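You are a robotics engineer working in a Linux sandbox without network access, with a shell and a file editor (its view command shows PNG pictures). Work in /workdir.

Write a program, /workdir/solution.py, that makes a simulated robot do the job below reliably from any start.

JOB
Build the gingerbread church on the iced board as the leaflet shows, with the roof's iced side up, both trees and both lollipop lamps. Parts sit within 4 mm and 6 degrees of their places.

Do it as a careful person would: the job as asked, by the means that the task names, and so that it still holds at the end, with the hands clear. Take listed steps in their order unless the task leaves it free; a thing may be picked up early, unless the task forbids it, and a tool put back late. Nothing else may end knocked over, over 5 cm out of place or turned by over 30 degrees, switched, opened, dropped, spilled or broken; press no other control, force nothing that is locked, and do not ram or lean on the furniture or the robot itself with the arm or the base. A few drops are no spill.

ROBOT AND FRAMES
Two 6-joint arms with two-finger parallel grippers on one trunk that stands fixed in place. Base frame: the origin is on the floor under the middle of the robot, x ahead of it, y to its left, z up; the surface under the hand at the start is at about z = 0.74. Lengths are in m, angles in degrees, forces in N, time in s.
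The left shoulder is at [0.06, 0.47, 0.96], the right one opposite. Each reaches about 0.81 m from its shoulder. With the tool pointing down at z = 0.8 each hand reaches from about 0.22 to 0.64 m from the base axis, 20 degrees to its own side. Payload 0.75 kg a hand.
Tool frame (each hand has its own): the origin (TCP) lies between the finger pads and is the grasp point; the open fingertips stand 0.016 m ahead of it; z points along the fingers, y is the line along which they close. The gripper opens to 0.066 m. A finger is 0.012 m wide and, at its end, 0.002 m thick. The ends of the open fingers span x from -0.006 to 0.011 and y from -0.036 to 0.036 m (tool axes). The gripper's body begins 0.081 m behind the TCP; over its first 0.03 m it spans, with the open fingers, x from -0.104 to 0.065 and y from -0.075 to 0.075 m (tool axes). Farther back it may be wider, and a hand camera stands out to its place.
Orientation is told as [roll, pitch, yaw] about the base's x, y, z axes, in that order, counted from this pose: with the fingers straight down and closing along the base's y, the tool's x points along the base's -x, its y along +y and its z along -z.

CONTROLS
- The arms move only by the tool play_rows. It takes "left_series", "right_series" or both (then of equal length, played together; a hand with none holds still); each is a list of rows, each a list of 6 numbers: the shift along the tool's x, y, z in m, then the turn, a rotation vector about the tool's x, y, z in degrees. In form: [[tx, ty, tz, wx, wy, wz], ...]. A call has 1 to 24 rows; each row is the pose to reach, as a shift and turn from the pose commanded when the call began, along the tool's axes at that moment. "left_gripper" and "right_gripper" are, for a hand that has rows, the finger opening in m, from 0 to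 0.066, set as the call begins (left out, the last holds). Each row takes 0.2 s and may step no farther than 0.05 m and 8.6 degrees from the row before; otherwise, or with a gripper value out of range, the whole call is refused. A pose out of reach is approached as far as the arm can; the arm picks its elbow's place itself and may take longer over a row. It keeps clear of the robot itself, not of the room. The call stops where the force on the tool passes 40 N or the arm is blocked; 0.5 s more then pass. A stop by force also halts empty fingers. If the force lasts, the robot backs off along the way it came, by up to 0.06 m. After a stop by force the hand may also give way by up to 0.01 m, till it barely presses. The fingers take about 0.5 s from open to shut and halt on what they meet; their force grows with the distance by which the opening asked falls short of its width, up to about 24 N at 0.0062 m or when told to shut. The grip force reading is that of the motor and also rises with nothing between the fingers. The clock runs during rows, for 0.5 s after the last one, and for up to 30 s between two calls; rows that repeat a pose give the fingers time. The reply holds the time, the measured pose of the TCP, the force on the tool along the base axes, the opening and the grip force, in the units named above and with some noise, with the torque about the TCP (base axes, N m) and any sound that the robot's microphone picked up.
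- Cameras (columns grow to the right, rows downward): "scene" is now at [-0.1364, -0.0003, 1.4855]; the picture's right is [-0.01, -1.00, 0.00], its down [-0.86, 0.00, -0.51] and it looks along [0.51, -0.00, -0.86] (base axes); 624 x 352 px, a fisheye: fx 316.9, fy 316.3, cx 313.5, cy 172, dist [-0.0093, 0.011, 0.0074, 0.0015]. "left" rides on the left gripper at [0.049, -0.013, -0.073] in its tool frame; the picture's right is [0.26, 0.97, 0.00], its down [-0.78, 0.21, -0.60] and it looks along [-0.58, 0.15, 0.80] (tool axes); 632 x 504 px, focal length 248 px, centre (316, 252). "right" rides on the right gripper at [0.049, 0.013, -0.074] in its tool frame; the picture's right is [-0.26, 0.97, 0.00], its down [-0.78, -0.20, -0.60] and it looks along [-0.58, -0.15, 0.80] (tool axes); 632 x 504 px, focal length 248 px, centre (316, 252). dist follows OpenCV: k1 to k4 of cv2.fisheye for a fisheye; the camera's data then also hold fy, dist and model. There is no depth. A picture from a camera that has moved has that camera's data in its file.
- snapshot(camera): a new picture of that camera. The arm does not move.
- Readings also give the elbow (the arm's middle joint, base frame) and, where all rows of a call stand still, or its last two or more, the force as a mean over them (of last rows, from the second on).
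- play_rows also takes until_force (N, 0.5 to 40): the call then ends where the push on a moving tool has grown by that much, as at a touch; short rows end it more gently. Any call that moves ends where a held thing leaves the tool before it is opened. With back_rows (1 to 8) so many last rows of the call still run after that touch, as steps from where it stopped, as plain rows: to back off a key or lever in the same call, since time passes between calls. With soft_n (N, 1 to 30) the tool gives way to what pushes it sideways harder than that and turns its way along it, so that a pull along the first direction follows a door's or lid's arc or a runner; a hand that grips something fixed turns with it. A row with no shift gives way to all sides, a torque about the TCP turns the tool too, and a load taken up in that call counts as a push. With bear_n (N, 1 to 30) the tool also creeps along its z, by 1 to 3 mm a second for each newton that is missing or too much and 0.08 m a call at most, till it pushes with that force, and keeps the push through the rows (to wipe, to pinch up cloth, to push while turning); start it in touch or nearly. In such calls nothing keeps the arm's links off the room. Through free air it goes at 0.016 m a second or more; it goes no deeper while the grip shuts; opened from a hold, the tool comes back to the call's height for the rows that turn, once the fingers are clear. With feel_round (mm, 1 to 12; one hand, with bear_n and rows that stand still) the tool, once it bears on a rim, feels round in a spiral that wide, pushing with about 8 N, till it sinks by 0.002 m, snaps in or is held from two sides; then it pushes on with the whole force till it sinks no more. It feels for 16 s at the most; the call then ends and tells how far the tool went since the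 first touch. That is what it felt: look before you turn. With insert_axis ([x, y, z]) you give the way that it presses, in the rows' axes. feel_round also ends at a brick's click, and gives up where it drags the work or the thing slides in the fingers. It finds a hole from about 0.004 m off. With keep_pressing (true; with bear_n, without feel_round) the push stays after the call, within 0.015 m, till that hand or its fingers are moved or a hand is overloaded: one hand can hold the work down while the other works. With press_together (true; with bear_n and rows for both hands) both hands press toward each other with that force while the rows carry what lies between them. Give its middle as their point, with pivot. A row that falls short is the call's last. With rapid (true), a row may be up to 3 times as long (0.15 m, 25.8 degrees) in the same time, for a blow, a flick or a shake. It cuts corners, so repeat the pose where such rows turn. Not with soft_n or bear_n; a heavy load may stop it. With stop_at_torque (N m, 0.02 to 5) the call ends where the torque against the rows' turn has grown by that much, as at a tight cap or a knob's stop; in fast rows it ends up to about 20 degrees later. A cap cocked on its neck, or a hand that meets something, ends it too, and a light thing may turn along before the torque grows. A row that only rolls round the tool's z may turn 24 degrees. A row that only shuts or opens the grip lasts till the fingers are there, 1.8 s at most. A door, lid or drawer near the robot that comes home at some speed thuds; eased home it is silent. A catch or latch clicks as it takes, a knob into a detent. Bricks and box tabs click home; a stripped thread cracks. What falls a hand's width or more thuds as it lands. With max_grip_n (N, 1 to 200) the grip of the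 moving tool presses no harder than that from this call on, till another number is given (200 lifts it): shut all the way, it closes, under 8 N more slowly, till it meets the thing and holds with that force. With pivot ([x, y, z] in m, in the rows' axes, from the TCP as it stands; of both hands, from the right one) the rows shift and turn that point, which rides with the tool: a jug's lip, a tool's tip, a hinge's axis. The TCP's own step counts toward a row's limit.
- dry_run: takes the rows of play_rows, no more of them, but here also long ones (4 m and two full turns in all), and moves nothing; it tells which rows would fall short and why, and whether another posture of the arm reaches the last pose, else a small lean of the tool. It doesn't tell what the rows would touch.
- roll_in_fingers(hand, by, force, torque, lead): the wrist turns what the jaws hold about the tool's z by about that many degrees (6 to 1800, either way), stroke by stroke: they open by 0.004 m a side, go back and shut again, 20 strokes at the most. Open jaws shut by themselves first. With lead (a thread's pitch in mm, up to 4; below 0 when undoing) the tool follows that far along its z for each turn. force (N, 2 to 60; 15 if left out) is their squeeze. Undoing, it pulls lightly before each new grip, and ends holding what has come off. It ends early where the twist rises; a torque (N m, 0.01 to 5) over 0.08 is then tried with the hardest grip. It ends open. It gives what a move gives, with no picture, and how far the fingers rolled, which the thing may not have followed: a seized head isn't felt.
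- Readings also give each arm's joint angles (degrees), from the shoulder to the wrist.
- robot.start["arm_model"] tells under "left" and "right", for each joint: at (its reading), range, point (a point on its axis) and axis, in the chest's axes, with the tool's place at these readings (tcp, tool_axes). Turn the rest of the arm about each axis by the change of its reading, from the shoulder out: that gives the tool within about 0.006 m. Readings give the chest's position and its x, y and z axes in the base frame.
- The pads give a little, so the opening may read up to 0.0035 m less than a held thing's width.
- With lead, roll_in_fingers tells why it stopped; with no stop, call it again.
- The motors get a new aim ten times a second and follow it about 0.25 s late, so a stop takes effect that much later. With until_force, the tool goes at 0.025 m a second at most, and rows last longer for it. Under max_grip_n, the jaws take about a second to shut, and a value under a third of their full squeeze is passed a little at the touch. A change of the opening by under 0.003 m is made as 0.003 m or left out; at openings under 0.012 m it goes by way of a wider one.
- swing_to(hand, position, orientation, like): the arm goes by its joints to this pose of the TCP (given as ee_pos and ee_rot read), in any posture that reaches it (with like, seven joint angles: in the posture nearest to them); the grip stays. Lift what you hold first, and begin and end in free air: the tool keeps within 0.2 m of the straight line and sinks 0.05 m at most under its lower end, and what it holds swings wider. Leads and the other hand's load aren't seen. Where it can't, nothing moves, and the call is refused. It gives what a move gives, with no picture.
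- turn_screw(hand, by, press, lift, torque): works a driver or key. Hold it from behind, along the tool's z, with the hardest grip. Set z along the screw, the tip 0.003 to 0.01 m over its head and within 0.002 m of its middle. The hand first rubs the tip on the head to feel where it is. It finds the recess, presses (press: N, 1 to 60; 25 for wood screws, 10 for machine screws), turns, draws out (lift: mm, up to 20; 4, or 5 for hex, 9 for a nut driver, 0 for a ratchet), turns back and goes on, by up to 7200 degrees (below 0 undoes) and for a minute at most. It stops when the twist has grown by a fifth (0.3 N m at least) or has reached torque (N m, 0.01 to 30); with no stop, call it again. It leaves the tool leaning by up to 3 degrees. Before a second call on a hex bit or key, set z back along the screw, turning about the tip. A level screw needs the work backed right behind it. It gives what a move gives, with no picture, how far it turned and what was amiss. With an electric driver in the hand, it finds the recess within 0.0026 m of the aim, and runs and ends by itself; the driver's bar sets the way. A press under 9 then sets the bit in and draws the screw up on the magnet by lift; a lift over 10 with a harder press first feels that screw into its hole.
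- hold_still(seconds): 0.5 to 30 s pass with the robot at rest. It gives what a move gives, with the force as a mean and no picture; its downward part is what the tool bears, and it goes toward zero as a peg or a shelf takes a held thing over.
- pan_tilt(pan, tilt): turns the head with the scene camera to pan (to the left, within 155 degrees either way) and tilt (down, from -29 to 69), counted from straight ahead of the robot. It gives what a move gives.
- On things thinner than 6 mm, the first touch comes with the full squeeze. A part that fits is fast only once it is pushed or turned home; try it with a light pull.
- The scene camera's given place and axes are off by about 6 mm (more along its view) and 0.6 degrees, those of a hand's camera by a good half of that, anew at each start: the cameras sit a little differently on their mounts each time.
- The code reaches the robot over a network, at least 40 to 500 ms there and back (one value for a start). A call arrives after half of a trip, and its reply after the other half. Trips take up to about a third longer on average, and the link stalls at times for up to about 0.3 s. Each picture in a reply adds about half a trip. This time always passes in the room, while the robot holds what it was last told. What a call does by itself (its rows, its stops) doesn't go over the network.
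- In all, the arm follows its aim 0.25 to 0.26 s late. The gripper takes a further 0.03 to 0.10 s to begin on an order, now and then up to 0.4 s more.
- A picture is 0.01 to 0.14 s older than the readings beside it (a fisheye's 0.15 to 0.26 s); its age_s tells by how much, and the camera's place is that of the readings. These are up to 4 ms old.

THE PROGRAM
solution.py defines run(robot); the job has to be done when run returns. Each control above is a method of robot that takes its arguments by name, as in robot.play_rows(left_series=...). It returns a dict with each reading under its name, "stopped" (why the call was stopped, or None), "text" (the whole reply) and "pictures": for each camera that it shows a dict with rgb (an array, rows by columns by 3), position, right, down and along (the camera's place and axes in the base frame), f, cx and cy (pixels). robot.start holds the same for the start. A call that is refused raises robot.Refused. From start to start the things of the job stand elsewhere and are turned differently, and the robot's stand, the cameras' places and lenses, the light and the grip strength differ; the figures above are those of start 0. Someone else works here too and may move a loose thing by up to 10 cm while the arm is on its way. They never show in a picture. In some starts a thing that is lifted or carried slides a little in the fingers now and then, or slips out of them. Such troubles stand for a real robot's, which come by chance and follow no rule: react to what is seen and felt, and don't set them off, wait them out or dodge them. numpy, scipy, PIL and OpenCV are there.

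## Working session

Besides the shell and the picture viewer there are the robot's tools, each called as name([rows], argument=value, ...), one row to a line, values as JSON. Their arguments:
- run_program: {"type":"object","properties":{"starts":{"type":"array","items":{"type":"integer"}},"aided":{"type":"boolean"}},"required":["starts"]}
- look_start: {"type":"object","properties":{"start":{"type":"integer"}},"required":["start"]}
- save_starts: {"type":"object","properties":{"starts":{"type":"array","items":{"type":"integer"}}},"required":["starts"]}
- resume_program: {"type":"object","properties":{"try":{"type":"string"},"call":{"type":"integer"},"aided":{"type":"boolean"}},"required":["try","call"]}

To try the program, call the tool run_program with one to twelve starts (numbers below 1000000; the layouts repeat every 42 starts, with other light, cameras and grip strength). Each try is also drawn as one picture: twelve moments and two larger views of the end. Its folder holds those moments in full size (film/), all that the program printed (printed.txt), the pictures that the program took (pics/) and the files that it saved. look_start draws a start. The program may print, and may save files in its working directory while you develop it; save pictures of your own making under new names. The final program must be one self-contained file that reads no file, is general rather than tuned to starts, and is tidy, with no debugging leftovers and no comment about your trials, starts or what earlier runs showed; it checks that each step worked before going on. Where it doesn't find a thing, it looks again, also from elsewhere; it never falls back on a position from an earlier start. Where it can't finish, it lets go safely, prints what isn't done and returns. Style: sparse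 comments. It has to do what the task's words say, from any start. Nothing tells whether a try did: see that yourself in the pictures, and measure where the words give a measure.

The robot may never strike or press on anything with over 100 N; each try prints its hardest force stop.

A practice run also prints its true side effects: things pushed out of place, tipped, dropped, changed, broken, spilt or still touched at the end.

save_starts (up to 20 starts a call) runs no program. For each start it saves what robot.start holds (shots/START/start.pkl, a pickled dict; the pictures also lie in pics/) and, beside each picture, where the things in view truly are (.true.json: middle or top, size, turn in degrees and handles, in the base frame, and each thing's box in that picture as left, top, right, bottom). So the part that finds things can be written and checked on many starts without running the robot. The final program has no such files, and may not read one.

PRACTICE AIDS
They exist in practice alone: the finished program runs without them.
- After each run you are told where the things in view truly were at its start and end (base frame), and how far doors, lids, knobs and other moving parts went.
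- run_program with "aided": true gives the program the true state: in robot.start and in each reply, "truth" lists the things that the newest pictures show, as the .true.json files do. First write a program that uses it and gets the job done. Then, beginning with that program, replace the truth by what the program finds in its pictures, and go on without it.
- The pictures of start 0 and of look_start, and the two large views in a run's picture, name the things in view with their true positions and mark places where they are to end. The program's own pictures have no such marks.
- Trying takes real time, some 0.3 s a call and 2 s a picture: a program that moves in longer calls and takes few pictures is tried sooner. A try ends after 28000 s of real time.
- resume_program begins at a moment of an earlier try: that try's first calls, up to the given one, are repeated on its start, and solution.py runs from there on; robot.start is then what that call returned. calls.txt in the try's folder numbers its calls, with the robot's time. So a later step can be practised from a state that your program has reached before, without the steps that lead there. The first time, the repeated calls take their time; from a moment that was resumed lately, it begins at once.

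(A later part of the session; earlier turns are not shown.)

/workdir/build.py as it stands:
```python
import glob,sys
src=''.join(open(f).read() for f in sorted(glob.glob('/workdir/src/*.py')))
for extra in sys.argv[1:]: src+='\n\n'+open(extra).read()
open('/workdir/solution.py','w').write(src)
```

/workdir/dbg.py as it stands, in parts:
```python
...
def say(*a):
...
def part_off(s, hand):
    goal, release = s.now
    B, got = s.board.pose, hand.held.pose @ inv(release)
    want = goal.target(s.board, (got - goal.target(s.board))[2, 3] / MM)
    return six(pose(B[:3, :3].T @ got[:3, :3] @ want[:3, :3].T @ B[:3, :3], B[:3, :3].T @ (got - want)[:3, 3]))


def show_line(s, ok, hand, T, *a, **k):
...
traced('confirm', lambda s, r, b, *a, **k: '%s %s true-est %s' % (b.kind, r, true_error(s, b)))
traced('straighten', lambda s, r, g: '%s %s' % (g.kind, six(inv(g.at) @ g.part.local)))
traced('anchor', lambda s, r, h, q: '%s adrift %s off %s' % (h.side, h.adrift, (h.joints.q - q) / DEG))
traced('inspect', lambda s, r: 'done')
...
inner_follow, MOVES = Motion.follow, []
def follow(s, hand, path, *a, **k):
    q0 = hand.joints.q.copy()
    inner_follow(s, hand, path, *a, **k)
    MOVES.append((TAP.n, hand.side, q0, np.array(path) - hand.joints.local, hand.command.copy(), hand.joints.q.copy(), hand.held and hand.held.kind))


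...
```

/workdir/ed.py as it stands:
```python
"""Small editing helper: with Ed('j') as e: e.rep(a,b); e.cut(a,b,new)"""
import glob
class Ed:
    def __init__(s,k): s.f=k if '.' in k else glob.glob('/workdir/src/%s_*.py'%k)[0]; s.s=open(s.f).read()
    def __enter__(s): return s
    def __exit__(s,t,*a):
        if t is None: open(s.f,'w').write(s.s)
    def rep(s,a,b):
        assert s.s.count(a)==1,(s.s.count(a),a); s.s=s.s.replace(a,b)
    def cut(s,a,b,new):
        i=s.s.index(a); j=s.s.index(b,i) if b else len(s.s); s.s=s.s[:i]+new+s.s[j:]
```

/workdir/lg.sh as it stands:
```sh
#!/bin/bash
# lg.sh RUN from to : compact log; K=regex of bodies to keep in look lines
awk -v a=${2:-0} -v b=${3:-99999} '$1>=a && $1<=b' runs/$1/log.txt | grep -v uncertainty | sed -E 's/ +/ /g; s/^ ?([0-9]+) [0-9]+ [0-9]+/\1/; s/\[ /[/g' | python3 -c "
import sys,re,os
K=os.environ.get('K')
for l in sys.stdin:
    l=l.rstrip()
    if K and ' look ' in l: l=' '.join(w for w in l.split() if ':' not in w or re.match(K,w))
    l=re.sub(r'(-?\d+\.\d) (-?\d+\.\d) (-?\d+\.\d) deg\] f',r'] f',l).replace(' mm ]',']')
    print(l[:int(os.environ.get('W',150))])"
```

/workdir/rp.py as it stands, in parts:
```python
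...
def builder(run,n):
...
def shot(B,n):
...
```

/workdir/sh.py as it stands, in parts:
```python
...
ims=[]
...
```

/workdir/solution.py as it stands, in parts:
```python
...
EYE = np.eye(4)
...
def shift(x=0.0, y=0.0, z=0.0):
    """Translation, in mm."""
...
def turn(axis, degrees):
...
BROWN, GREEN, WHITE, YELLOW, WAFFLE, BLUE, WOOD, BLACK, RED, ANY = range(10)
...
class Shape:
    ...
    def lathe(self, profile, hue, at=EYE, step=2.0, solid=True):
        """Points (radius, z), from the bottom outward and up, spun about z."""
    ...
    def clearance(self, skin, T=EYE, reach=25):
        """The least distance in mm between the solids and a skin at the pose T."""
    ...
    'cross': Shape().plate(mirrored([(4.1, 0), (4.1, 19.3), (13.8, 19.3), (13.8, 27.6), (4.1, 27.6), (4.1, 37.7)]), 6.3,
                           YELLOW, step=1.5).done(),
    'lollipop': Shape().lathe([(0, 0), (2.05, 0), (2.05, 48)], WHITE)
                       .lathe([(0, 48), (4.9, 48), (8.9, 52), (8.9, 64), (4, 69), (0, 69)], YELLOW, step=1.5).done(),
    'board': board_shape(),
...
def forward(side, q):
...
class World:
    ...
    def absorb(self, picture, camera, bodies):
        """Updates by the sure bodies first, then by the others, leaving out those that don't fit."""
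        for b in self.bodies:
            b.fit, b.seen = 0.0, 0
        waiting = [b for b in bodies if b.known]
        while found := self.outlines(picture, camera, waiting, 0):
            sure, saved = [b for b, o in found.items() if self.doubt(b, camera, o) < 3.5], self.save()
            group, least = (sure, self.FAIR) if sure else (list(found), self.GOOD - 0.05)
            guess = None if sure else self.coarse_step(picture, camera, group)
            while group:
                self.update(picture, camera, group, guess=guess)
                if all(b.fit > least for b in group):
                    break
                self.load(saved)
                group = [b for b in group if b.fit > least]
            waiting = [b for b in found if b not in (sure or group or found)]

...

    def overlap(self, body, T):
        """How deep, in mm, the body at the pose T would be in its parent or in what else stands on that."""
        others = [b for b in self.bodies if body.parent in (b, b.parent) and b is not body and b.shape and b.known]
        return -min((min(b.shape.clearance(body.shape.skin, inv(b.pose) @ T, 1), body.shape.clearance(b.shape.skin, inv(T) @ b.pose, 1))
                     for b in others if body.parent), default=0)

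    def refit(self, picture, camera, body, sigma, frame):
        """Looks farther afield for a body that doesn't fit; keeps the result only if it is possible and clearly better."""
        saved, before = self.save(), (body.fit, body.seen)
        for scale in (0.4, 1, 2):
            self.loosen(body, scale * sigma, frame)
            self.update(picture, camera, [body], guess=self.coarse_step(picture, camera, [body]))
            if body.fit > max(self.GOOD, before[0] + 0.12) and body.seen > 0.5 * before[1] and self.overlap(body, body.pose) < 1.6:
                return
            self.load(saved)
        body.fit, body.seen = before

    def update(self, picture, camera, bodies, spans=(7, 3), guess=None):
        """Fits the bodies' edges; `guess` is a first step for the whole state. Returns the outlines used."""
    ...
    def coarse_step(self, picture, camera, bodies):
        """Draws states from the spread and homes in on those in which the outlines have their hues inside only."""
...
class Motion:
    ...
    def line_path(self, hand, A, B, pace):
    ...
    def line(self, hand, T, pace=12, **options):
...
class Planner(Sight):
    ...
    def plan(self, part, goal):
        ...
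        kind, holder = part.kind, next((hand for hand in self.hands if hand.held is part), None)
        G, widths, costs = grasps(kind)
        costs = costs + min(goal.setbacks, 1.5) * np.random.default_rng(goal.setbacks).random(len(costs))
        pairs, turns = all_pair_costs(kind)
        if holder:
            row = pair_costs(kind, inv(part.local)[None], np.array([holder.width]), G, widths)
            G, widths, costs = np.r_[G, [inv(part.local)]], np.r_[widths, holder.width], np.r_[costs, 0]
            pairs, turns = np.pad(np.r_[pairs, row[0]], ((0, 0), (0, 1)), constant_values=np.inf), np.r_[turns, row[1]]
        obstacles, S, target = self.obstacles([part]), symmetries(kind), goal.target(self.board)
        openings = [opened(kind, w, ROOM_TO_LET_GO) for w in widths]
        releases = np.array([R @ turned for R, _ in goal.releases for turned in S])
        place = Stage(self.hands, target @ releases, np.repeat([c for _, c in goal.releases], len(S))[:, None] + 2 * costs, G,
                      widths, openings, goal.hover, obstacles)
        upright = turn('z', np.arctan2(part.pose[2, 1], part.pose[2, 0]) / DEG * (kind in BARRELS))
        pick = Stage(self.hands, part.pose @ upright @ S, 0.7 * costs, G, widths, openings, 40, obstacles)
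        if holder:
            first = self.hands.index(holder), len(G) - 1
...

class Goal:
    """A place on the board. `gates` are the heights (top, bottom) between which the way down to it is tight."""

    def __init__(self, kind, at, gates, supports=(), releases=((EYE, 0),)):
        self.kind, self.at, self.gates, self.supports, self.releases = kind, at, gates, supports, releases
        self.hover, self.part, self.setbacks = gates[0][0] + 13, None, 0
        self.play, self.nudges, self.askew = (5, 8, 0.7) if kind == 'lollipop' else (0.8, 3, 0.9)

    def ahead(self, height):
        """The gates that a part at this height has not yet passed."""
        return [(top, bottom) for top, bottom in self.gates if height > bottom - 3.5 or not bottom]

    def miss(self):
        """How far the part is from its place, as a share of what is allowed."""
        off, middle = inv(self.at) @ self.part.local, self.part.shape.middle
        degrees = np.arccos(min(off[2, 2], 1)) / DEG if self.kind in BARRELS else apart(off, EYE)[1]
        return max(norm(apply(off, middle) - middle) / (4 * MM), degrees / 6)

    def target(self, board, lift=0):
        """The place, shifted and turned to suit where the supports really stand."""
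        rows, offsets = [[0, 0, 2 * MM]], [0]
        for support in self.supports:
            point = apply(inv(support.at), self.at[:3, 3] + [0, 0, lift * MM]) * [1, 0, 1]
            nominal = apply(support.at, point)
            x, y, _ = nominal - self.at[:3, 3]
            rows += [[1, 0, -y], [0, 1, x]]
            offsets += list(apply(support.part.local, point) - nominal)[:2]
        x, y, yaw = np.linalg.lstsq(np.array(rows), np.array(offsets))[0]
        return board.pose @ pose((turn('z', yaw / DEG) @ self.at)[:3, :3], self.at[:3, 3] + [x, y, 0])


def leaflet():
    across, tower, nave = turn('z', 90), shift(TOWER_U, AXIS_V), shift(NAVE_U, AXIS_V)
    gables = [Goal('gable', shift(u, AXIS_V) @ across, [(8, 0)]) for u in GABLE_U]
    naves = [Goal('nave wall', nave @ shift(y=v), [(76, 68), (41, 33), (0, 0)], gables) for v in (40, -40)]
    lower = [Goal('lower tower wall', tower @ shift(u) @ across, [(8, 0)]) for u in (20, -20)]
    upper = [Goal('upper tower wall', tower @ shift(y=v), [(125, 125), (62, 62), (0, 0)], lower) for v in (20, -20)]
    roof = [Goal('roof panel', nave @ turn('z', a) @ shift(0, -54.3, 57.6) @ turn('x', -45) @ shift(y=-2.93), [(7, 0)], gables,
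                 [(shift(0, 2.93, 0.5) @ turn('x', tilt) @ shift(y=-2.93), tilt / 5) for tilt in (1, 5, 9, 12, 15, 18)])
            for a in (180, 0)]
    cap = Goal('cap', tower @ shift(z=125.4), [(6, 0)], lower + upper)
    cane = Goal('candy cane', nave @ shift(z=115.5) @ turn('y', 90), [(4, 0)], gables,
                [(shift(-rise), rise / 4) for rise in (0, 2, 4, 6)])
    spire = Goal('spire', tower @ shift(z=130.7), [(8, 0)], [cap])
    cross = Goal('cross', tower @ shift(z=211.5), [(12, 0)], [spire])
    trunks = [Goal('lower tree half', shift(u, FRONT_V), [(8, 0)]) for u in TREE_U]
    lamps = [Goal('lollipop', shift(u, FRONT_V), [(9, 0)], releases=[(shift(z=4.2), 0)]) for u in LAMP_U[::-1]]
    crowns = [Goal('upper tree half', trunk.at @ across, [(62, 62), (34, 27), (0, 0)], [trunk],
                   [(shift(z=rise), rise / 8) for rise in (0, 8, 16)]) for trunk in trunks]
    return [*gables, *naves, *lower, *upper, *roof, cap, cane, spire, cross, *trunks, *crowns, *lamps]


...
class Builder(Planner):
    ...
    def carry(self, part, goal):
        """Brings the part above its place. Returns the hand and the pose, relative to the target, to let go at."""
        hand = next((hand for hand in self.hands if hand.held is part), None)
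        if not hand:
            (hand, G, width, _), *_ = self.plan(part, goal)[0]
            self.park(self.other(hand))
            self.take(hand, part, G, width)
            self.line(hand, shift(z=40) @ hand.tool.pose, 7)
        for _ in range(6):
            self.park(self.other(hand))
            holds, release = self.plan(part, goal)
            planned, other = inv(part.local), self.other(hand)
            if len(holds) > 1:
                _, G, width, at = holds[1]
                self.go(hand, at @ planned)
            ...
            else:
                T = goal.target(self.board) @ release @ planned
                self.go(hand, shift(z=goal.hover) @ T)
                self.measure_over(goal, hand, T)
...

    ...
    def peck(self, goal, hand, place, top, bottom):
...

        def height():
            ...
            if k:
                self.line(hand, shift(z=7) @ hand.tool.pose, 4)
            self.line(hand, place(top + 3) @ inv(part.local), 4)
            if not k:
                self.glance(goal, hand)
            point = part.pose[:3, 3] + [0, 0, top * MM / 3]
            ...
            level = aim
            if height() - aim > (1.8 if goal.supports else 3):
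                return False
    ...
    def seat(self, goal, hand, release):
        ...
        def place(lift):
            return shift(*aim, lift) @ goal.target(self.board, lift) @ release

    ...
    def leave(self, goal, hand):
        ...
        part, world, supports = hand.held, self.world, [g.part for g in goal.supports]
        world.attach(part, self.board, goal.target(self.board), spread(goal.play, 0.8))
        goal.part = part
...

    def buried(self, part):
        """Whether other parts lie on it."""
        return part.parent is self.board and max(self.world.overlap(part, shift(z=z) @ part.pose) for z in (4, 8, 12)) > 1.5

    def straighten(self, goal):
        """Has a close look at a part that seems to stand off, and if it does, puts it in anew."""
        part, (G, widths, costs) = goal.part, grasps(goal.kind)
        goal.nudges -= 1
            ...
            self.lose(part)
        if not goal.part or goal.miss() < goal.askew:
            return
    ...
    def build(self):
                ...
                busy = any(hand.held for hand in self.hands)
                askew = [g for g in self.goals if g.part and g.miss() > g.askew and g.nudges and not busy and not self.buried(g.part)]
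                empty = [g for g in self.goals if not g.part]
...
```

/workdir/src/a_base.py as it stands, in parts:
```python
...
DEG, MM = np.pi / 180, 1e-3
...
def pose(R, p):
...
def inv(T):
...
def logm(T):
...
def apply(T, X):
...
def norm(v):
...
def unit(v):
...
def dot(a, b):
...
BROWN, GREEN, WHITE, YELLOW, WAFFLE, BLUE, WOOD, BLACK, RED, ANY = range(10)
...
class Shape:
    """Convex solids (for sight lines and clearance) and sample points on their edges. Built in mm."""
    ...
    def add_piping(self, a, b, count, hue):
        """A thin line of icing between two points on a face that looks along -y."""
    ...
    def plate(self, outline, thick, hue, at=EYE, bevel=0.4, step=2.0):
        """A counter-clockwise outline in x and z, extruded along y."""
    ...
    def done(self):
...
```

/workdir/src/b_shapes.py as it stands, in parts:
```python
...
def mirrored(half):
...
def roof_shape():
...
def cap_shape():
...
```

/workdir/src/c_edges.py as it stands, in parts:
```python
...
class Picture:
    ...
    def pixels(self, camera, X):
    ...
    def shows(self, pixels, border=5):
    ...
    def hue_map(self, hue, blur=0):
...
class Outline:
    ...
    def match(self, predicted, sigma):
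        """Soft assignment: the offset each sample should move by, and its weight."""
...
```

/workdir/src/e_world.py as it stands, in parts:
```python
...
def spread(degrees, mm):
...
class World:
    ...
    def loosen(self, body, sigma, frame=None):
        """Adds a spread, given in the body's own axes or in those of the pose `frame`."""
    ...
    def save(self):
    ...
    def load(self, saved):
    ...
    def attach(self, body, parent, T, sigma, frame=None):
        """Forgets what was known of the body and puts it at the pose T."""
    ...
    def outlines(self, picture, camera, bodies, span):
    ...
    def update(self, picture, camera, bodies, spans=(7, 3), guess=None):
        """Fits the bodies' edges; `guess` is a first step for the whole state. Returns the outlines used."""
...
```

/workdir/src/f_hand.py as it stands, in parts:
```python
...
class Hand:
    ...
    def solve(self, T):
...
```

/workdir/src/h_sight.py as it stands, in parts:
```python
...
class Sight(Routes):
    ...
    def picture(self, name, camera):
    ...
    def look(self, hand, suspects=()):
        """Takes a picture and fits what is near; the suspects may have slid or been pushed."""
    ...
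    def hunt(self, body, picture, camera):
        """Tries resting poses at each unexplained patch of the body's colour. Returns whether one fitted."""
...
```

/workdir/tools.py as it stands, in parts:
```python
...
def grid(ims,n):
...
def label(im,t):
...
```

```bash
cd /workdir && cat > tmp/roof2.py <<'EOF'
import sys; sys.path.insert(0,'.')
from rp import *
def six(T):
    d = logm(T); return '[%5.1f %5.1f %5.1f mm %5.1f %5.1f %5.1f deg]' % (*d[3:] / MM, *d[:3] / DEG)
def overlay(B,h,pic,bodies):
    found=B.world.outlines(pic,h.camera,bodies,3)
    im=cv2.resize(np.clip(pic.rgb,0,255).astype(np.uint8),None,fx=2,fy=2,interpolation=cv2.INTER_CUBIC)
    for o in found.values():
        for p,w in zip(o.pixels,o.match(np.zeros(len(o.hue)),.9)[1]): cv2.circle(im,tuple(((p*2+.5)*16).round().astype(int)),14,(0,255,255) if w>.4 else (255,0,255),-1,cv2.LINE_AA,4)
    o=found.get(bodies[0]); c=(o.pixels.mean(0)*2).astype(int) if o else np.array([600,500])
    c=np.clip(c,[300,230],[1264-300,1008-230]); return im[c[1]-230:c[1]+230,c[0]-300:c[0]+300][::-1,::-1].copy()
if __name__=='__main__':
    B=builder('038_start1',430);W=B.world;roof=B.things[7];ims=[]
    h=shot(B,432);pic=B.look(h,[roof]);print(432,roof.fit,roof.seen);ims.append(overlay(B,h,pic,[roof]))
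    q=[m for m in B.moves if m[0]<=436 and m[1]=='left'][-1][5];h.joints.q=q
    W.attach(roof,h.tool,roof.pose,spread((1,2,1),(1,.3,1)),h.tool.pose);h.held=roof;h.opening=4.6;print(six(inv(roof.local)))
    gab=[g.part for g in B.goals[:2]]
    for n in (441,443,446,448,451,453,457,460):
        h=shot(B,n)
        if n in(443,453): W.loosen(roof,spread((.5,3,.5),(1.5,.1,1.5)),B.hands[0].tool.pose)
        pic=B.look(h,[B.board] if n in (441,451) else [roof]+gab);print(n,'%.2f'%roof.fit,roof.seen,six(inv(roof.local)));ims.append(label(overlay(B,h,pic,[roof]),str(n)))
    save('tmp/a.png',grid(ims,3))
EOF
python3 tmp/roof2.py
```

```text
432 0.5923742050294267 201
[ -1.2   0.1  62.1 mm   0.3 -164.9   0.4 deg]
441 0.47 102 [ -1.4   0.3  62.9 mm   0.6 -163.0   2.8 deg]
443 0.43 205 [ -1.4   0.3  62.9 mm   0.6 -163.0   2.8 deg]
446 0.66 335 [ -3.6   0.3  68.6 mm   0.6 -165.6   0.5 deg]
448 0.60 337 [ -3.6   0.6  68.2 mm   0.3 -165.8   0.1 deg]
451 0.42 105 [ -3.6   0.3  68.3 mm   0.6 -165.8  -0.0 deg]
453 0.67 274 [ -5.0   0.2  65.3 mm   0.1 -165.5   0.5 deg]
457 0.73 175 [ -5.3   0.2  65.3 mm   0.4 -165.7   0.1 deg]
460 0.56 377 [ -5.6   0.1  64.6 mm   0.4 -165.7   0.1 deg]
```

View /workdir/tmp/a.png

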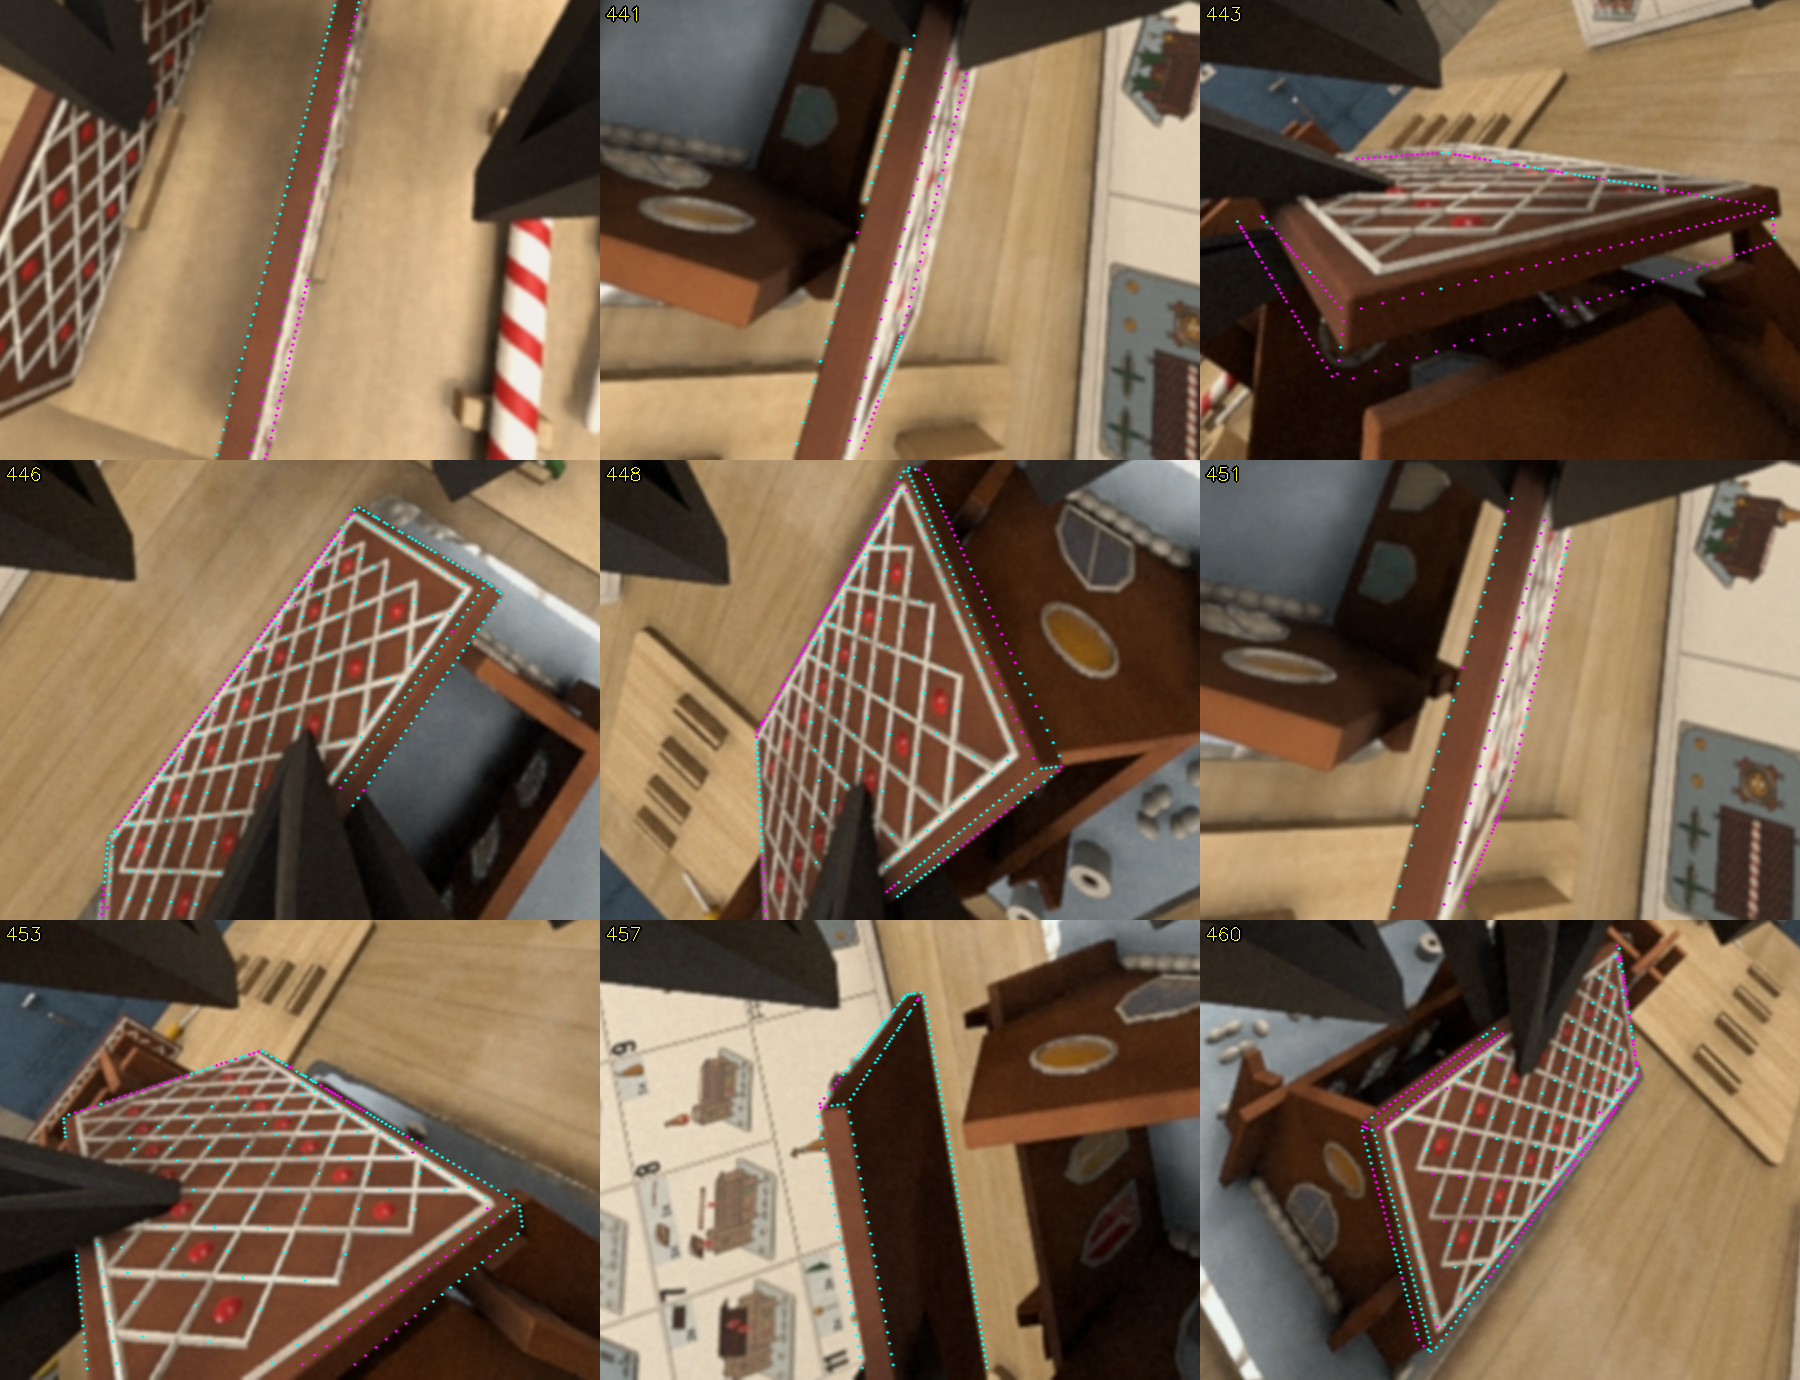

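```bash
cd /workdir && cat > tmp/roof3.py <<'EOF'
import sys; sys.path.insert(0,'.'); sys.path.insert(0,'tmp')
from rp import *
def make(h,bx,bz,px,pz,zc):
    s, face = Shape().plate(mirrored([(72.9, 0), (72.9, 73.9)]), 5.85, BROWN), np.array([0, -2.93-h, zc])
    for e in (1, -1):
        s.add_piping(face + (-bx, 0, e * bz), face + (bx, 0, e * bz), 28, BROWN)
        s.add_piping(face + (e * bx, 0, -bz), face + (e * bx, 0, bz), 16, BROWN)
        for x, z in itertools.product(np.arange(-3, 4), np.arange(-1.5, 2)):
            s.add_piping(*(face + (px * (x + t), 0, pz * (z + e * t)) for t in (-0.5, 0.5)), 2, BROWN)
    return s.done()
p=np.array([0.7,69.6,33.15,18.17,16.63,36.95])
views=[]
for run,cp,ns in [('038_start4',683,range(684,900)),('038_start9',730,range(731,930)),('038_start2',692,range(693,1000))]:
    B=builder(run,cp);roofs=[q for q in B.parts if q.kind=='roof panel'];out=[]
    for n in ns:
        if n not in B.files: continue
        h=shot(B,n);pic=B.picture(h.side,h.camera);eye=h.camera.pose
        for r in roofs:
            T=r.pose;s=T[:3,3]+T[:3,2]*.037-eye[:3,3];c=unit(s)@T[:3,1]
            if c>.35 and norm(s)<.3 and pic.shows(pic.pixels(eye,apply(T,r.shape.corners))).mean()>.7: out.append((1/norm(s),n,r))
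    views+=[(B,n,r) for _,n,r in sorted(out,key=lambda o:-o[0])[:10]]
print(len(views))
for it in range(3):
    S=make(*p);D=[(make(*(p+.01*np.eye(6)[k])).points-S.points)/.01 for k in range(6)];H=np.eye(6)*1e-3;g=np.zeros(6);fits=[]
    for B,n,r in views:
        for q in B.parts:
            if q.kind=='roof panel': q.shape=S
        sv=B.world.save();h=shot(B,n);B.world.loosen(h.tool,spread(.2,1));pic=B.look(h);B.world.loosen(r,spread(1,1))
        o=B.world.update(pic,h.camera,[r]).get(r)
        if o and r.fit>.5:
            t,w=o.match(np.zeros(len(o.hue)),.9);J=np.c_[o.jacobian*1e-3,np.array([dot(d[o.index]@r.pose[:3,:3].T,o.across)*o.scale for d in D]).T]
            A=(J.T*w*o.trust)@J+np.diag([1e-6]*6+[0]*6);b=(J.T*w*o.trust)@t;K=A[6:,:6]@np.linalg.inv(A[:6,:6]);H+=A[6:,6:]-K@A[:6,6:];g+=b[6:]-K@b[:6]
            fits.append((r.fit,w[o.piping].mean() if o.piping.any() else .5,w[~o.piping].mean()))
        B.world.load(sv)
    p=p+np.linalg.solve(H,g);print(p.round(2),np.sqrt(np.diag(np.linalg.inv(H))).round(2),len(fits),np.mean(fits,0))
EOF
python3 tmp/roof3.py
```

```text
30
[ 0.68 68.99 32.89 18.02 16.54 36.95] [0.13 0.1  0.1  0.03 0.05 0.1 ] 18 [0.65 0.75 0.39]
[ 0.7  68.94 32.86 18.01 16.53 36.94] [0.12 0.09 0.09 0.03 0.05 0.09] 21 [0.65 0.77 0.37]
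[ 0.7  68.94 32.86 18.01 16.53 36.94] [0.12 0.09 0.09 0.03 0.05 0.09] 21 [0.65 0.77 0.37]
```

```bash
cd /workdir && cat > tmp/e2.py <<'EOF'
import sys; sys.path.insert(0,'.')
from ed import Ed
with Ed('b') as e:
    e.cut("def roof_shape():", "def cap_shape():", """def roof_shape():
    s, middle = Shape().plate(mirrored([(72.9, 0), (72.9, 73.9)]), 5.85, BROWN), np.array([0, -3.6, 36.95])
    for e in (1, -1):
        s.add_piping(middle + (-69, 0, e * 32.9), middle + (69, 0, e * 32.9), 28, BROWN)
        s.add_piping(middle + (e * 69, 0, -32.9), middle + (e * 69, 0, 32.9), 16, BROWN)
        for x, z in itertools.product(np.arange(-3, 4), np.arange(-1.5, 2)):
            s.add_piping(*(middle + (18 * (x + t), 0, 16.5 * (z + e * t)) for t in (-0.5, 0.5)), 2, BROWN)
    return s.done()


""")
EOF
python3 tmp/e2.py; python3 build.py; cat tmp/pin.py; python3 tmp/pin.py
```

```text
import sys; sys.path.insert(0,'.')
from rp import *
import re
ims=[]
for run,cp,ns in [('038_start2',803,(815,818,827,830,842,857,860,862,882)),('038_start4',844,None),('038_start30',795,None)]:
    B=builder(run,cp);cross=[p for p in B.parts if p.kind=='cross'][0];spire=[p for p in B.parts if p.kind=='spire'][0]
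    L=[l for l in open(f'runs/{run}/log.txt') if l.split()[0].isdigit() and int(l.split()[0])>cp]
    l=[l for l in L if 'measure_held cross' in l][0];v=np.array([float(x) for x in re.findall(r'-?\d+\.\d',l.split('[')[1].split(']')[0])])
    side=[l for l in L if ' plan ' in l][1].split('>')[-1].split('plan')[-1].split()[0]
    hand=B.hands[side=='r'];hand.held=cross;hand.opening=6
    first=int(l.split()[0])
    ns=ns or [int(l.split()[0]) for l in L if ' look '+'rl'[side=='r'] in l and first-8<int(l.split()[0])<first+1]
    for k,n in enumerate(ns):
        h=shot(B,n)
        if not k: B.world.attach(cross,hand.tool,hand.tool.pose@inv(expm(np.r_[v[3:]*DEG,v[:3]*MM])),spread(1,1))
        B.world.loosen(spire,spread(.5,.5));B.world.loosen(cross,spread(.5,.5));B.world.loosen(h.tool,spread(.2,1))
        pic=B.look(h,[cross,spire]);eye=h.camera.pose
        T=cross.pose;s=unit(T[:3,3]-eye[:3,3]);ax=unit(np.cross(T[:3,2],s))
        X,Z=np.meshgrid(np.arange(-15,15,.1),np.arange(20,-35,-.1))
        P=T[:3,3]+X[...,None]*ax*MM+Z[...,None]*T[:3,2]*MM
        im=np.clip(pic.colours(pic.pixels(eye,P)),0,255).astype(np.uint8)
        for z in (0,-5,-10,-15): im[int((20-z)*10),::6]=(0,255,255)
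        for x in (-2,2): im[::12,int((15+x)*10)]=(255,0,255)
        ims.append(label(im,'%d %.0f'%(n,np.arcsin(s@T[:3,2])/DEG)))
save('tmp/a.png',grid(ims[:12],6))
```

View /workdir/tmp/a.png

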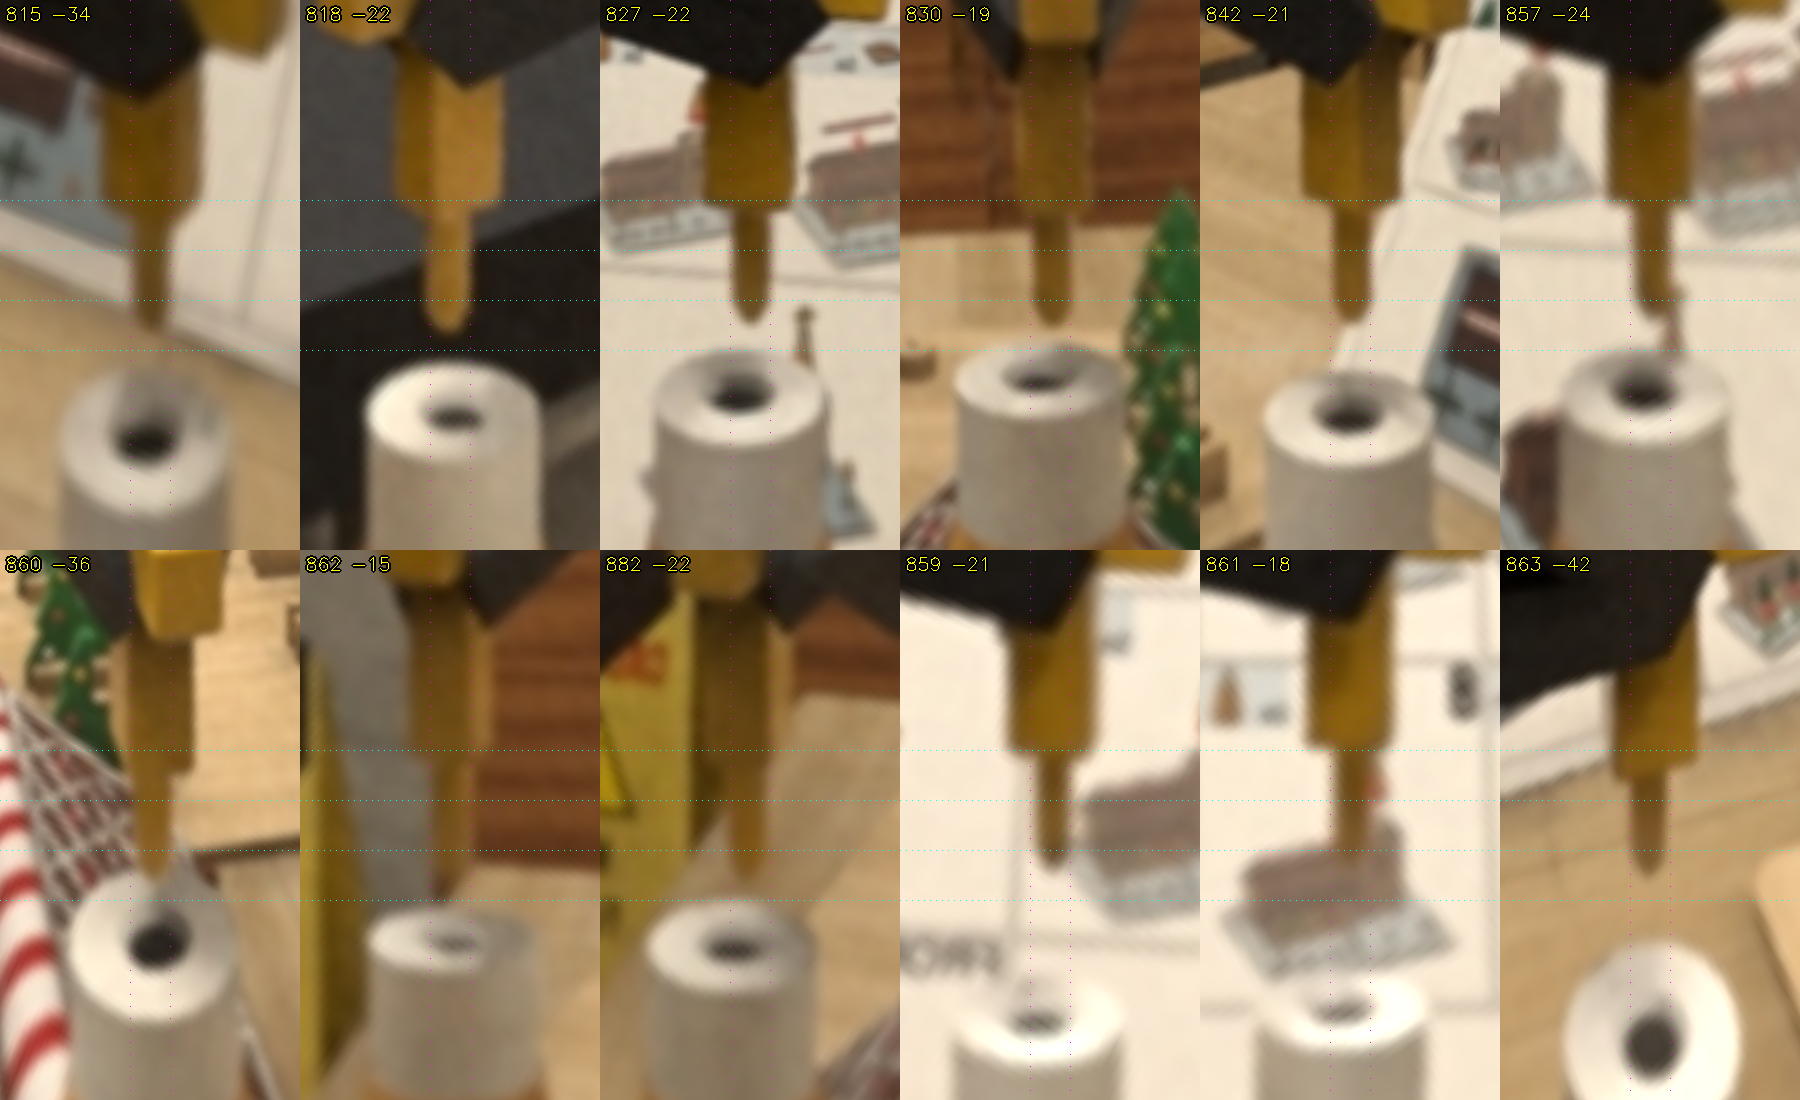

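```bash
cd /workdir && cat > tmp/e3.py <<'EOF'
import sys; sys.path.insert(0,'.')
from ed import Ed
with Ed('b') as e:
    e.rep("""                           YELLOW, step=1.5).done(),
    'lollipop'""", """                           YELLOW, step=1.5)
                    .lathe([(0.8, -12.5), (2, -10), (2, 0)], YELLOW, step=1.5).done(),
    'lollipop'""")
with Ed('e') as e:
    e.cut("    def overlap(self, body, T):", "    def refit(", '''    def overlap(self, body, T, others):
        """How deep, in mm, the body at the pose T would be in the others."""
        pairs = [pair for b in others for pair in ((b, body, inv(b.pose) @ T), (body, b, inv(T) @ b.pose))]
        return -min((a.shape.clearance(b.shape.skin, at, 1) for a, b, at in pairs), default=0)

''')
    e.cut("        saved, before = self.save(), (body.fit, body.seen)", "            self.load(saved)\n        body.fit, body.seen = before", '''        saved, before = self.save(), (body.fit, body.seen)
        others = [b for b in self.bodies if body.parent and body.parent in (b, b.parent) and b is not body and b.shape and b.known]
        limit = 1.6 + max(self.overlap(body, body.pose, others) - 1, 0)
        for scale in (0.4, 1, 2):
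            self.loosen(body, scale * sigma, frame)
            self.update(picture, camera, [body], guess=self.coarse_step(picture, camera, [body]))
            better = body.fit > max(self.GOOD, before[0] + 0.12) and body.seen > 0.5 * before[1]
            if better and self.overlap(body, body.pose, others) < limit:
                return
''')
with Ed('i') as e:
    e.cut("class Goal:", "    def ahead(", '''class Goal:
    """A place on the board. `gates` are the heights (top, bottom) above the release between which the way is tight."""

    def __init__(self, kind, at, gates, supports=(), releases=((EYE, 0),)):
        self.kind, self.at, self.gates, self.supports, self.releases = kind, at, gates, supports, releases
        self.hover, self.part, self.setbacks = gates[0][0] + 13, None, 0
        self.play, self.nudges, self.askew = (5, 8, 0.7) if kind == 'lollipop' else (0.8, 3, 0.9)
        self.lag = 1.8 if supports and kind != 'cross' else 3

''')
    e.cut("    def miss(self):", "        degrees = np.arccos", '''    def miss(self, at=None):
        """How far the part is from its place, as a share of what is allowed."""
        off, middle = inv(self.at if at is None else at) @ self.part.local, self.part.shape.middle
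''')
    e.rep('''    def target(self, board, lift=0):
        """The place, shifted and turned to suit where the supports really stand."""''', '''    def crooked(self):
        """Whether the part stands off in a way that putting it in anew would mend."""
        return self.miss() > self.askew and all(g.part for g in self.supports) and self.miss(self.target()) > 0.5

    def target(self, lift=0):
        """The place on the board, shifted and turned to suit where the supports really stand."""''')
    e.rep("return board.pose @ pose((turn('z', yaw / DEG)", "return pose((turn('z', yaw / DEG)")
    e.rep("goal.target(self.board)", "self.board.pose @ goal.target()")
    e.rep("shift(z=115.5) @ turn('y', 90), [(4, 0)], gables,\n                [(shift(-rise), rise / 4) for rise in (0, 2, 4, 6)])", "shift(z=117.3) @ turn('y', 90), [(4, 0)], gables,\n                [(shift(-rise), rise / 4) for rise in (0, 2, 4)])")
    e.rep("[(12, 0)], [spire])", "[(9, 0)], [spire], [(shift(z=3.5), 0)])")
    e.cut("    crowns = [", "    return [*gables", """    crowns = [Goal('upper tree half', trunk.at @ across, [(42, 42), (14, 0)], [trunk], [(shift(z=20), 0)]) for trunk in trunks]
""")
with Ed('j') as e:
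    e.rep("T = goal.target(self.board) @ release @ planned", "T = self.board.pose @ goal.target() @ release @ planned")
    e.rep("shift(*aim, lift) @ goal.target(self.board, lift) @ release", "shift(*aim, lift) @ self.board.pose @ goal.target(lift) @ release")
    e.rep("world.attach(part, self.board, goal.target(self.board), spread", "world.attach(part, self.board, self.board.pose @ goal.target(), spread")
    e.rep("""            if k:
                self.line(hand, shift(z=7) @ hand.tool.pose, 4)
            self.line(hand, place(top + 3) @ inv(part.local), 4)
""", """            above, low = (place(top + lift) @ inv(part.local) for lift in (10, 3))
            self.follow(hand, self.line_path(hand, hand.tool.pose, above, 4) + self.line_path(hand, above, low, 4))
""")
    e.rep("(1.8 if goal.supports else 3)", "goal.lag")
    e.cut("    def buried(self, part):", "    def straighten", '''    def buried(self, part):
        """Whether parts of later steps lie on it."""
        placed = [g.part for g in self.goals if g.part]
        later = placed[placed.index(part) + 1:] if part in placed else []
        return max(self.world.overlap(part, shift(z=z) @ part.pose, later) for z in (4, 8, 12)) > 1.5

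''')
    e.rep("if not goal.part or goal.miss() < goal.askew:", "if not goal.part or not goal.crooked():")
    e.rep("if g.part and g.miss() > g.askew and g.nudges and not busy", "if g.part and g.nudges and g.crooked() and not busy")
with Ed('dbg.py') as e:
    e.rep("want = goal.target(s.board, (got - goal.target(s.board))[2, 3] / MM)", "want = B @ goal.target((got - B @ goal.target())[2, 3] / MM)")
    e.rep("(g.kind, six(inv(g.at) @ g.part.local)))\ntraced('anchor'", "(g.kind, g.part and six(inv(g.at) @ g.part.local)))\ntraced('anchor'")
    e.rep("""    MOVES.append((TAP.n""", """    if sys._getframe(1).f_code.co_name == 'peck':
        say('line', show_line(s, 0, hand, forward(hand.side, path[-1])))
    MOVES.append((TAP.n""")
EOF
python3 tmp/e3.py; python3 build.py; grep -n "target(" *.py | grep -v solution.py; K='ca19|bo0' W=200 ./lg.sh 038_start7 0 60 | cut -c1-200 | head -50; K='ca19|bo0' W=200 ./lg.sh 038_start7 530 580 | cut -c1-200 | head -40
```

```text
dbg.py:97:    want = B @ goal.target((got - B @ goal.target())[2, 3] / MM)
t4.py:24:        print(n,k,g.kind,(p.middle*1000).round(),p.pose[:3,2].round(1),'goal',(g.target(B.board)[:3,3]*1000).round(),r,'pick',out[0],'place',out[1],flush=True)
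1 anchor left adrift False off [-0.11 0.61 -0.52 -0.01 0.11 -0.31]
2 anchor right adrift False off [0.22 0.55 -0.5 0.01 0.05 0.42]
10 look l (8.4s)
12 look l bo0:73/61 (5.5s)
12 hunt lollipop [279. 342. 753.] 0.82 [0.29 0.96 0.03] [2.6 -0.8 4. ] tilt 90 yaw 164.0 (8.0s)
12 hunt lollipop [339. 306. 749.] 0.79 [0.49 0.87 0.06] - (4.0s)
14 look l
16 look l bo0:70/594 (4.4s)
18 look l bo0:63/628
20 look l bo0:63/658
23 look r (5.7s)
25 look r
25 hunt spire [267. -186. 788.] 0.74 [0. -0. 1.] -
27 look r
29 look r bo0:60/586
31 look r bo0:59/675
33 look r bo0:57/579
34 survey
36 look l bo0:70/366
37 grip l 34 -> 33.9
38 line l off [0.7 -0.6 0.3] f [0.9 0.2 1.8]
39 line l off [0.4 0.1 0.5] f [0.5 -1. 2.7]
40 grip l 0 -> 17.1
41 line l off [1.8 1.1 -0.2] f [4.2 -4.5 -4.6]
43 grip l 40 -> 40.0
44 line l off [0.0 0.5 0.6] f [0.5 -0.9 -4.4]
45 look l bo0:70/306
46 draw_board_near [351.43 129.06 749.88] -90.6 (17.8s)
46 draw_board_near [351.43 129.06 749.88] -90.6
46 draw_board_near [351.43 129.06 749.88] -90.6
46 checkpoint 46
46 ===== 0 gable
46 plan l [3. 0. 99.] dir [0. -0. -1.] release [0.0 0.0 0.0 mm -0.0 0.0 -0.0 deg]
48 look l
49 grip l 22 -> 22.1
50 line l off [-0.1 -0.7 -0.9] f [0.3 0.2 1.9]
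51 line l off [-0.5 -0.3 0.2] f [0.2 0.3 2.5]
52 grip l 0 -> 4.2
52 take gable [1.7 -0.0 1.4 mm -0.0 0.3 0.0 deg] (7.2s)
53 line l off [-0.4 -0.2 -0.4] f [-0.3 -0.5 -3.2]
53 plan l [1. 0. 97.] dir [-0. -0. -1.] release [0.0 0.0 0.0 mm -0.0 0.0 -0.0 deg]
56 look l bo0:68/396
59 look r bo0:59/404
59 measure_held gable in hand [2.0 0.0 97.9 mm 0.2 -179.8 1.1 deg] true-est [0.1 2.2 1. ] tilt 0 yaw -1.0 (13.3s)
60 line l off [0.5 0.6 -0.6] f [0.3 -0.6 1.9] part [-0.9 1.0 10.4 mm 0.3 0.2 -0.2 deg]
530 look r bo0:63/282 (13.9s)
531 sink part [-0.6 -0.0 2.9 mm 0.0 0.1 0.1 deg] step 6.7 f [0.2 0.3 2.1] (6.9s)
532 sink part [-0.4 0.8 2.2 mm 0.0 0.1 0.2 deg] step 1.5 f [-0.9 1. 2.1]
533 sink part [-0.8 1.5 1.0 mm 0.1 0.0 0.3 deg] step 1.5 f [-1.2 0.5 2.1]
534 sink part [-1.0 1.5 0.4 mm 0.0 0.0 0.3 deg] step 1.5 f [-2.3 2.7 3.7]
535 sink part [-0.6 1.7 -0.1 mm 0.0 -0.1 0.2 deg] step 1.5 f [-1.3 1.8 3.6]
535 peck roof panel 7 CAUGHT (30.9s)
536 look r bo0:65/268 (11.7s)
538 grip l 15 -> 15.4
539 line l off [-0.4 0.4 -0.5] f [-8. 8.5 -0.2]
540 look r bo0:63/270 (15.8s)
541 look l bo0:64/164 (13.5s)
541 placed 9 roof panel [-0.8 0.9 0.3 mm 0.3 -0.4 0.0 deg] true-est [-0.7 1.4 0.7] tilt 45 yaw -90.0
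545 look l bo0:63/130 (6.1s)
545 confirm roof panel True true-est [-0.6 1.3 0.9] tilt 45 yaw -90.0 (24.1s)
545 checkpoint 545
545 ===== 10 cap
549 look r bo0:64/247 (8.9s)
549 hunt cap [263. -101. 757.] 0.71 [-0. -0.03 -1. ] - (24.4s)
552 look r bo0:68/151 ca19:63/267 (10.9s)
555 look r bo0:70/45 ca19:55/323
555 confirm cap True true-est - (442.8s)
555 search cap (492.8s)
555 FAILED in plan no way to carry the cap
555 FAILED in carry no way to carry the cap
557 checkpoint 557
557 ===== 10 cap
559 look r bo0:53/36 ca19:57/188 (6.5s)
559 confirm cap True true-est - (12.9s)
559 FAILED in plan no way to carry the cap
559 FAILED in carry no way to carry the cap
560 checkpoint 560
560 ===== 10 cap
562 look r ca19:38/157
564 look r ca19:45/211 (11.0s)
566 look r ca19:59/215
566 confirm cap True true-est - (35.5s)
566 FAILED in plan no way to carry the cap
566 FAILED in carry no way to carry the cap
567 checkpoint 567
```

```bash
cd /workdir && python3 sh.py 038_start7 0.7 2 25 549 552 27 && cat > tmp/hunt1.py <<'EOF'
import sys; sys.path.insert(0,'.'); sys.path.insert(0,'tmp')
from rp import *
from roof2 import overlay
B=builder('038_start7',46);W=B.world;cap=B.things[19]
h=shot(B,25);pic=B.look(h)
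inner=W.update;ims=[]
def upd(picture,camera,bodies,**k):
    T0=bodies[0].middle;r=inner(picture,camera,bodies,**k);b=bodies[0];print(T0*1000,b.middle*1000,b.pose[:3,2],'%.2f'%b.fit,b.seen);ims.append(overlay(B,h,pic,[b]));return r
W.update=upd
sw=pic.sweep
def sweep(*a):
    r=sw(*a);print('sweep %.2f'%r[0],r[1][:3,3]*1000);return r
pic.sweep=sweep
print(B.hunt(cap,pic,h.camera))
save('tmp/b.png',grid(ims+[cv2.resize((np.dstack([pic.hue_map(BROWN),pic.hue_map(WHITE),pic.hue_map(WAFFLE)])*255).astype(np.uint8)[::-1,::-1],(600,460))],3))
EOF
python3 tmp/hunt1.py
```

```text
sweep 0.71 [260.8  -89.24 751.35]
sweep 0.65 [255.97 -92.7  755.65]
sweep 0.56 [ 262.47 -107.39  751.35]
sweep 0.48 [ 254.44 -116.44  755.65]
sweep 0.40 [272.27 -82.97 751.35]
sweep 0.40 [273.05 -83.77 755.65]
sweep 0.36 [243.64 -83.43 751.35]
sweep 0.52 [245.41 -87.28 755.65]
[261.27 -95.34 753.5 ] [262.82 -96.88 751.28] [-0.1   0.02  0.99] 0.39 152
[258.11 -86.97 753.5 ] [259.33 -94.27 749.45] [-0.  0. -1.] 0.42 179
[ 261.57 -101.34  753.5 ] [261.96 -97.92 755.09] [ 0.02 -0.04  1.  ] 0.61 144
[251.5  -86.69 753.5 ] [247.08 -88.67 753.22] [ 0.04 -0.08 -1.  ] 0.29 156
False
```

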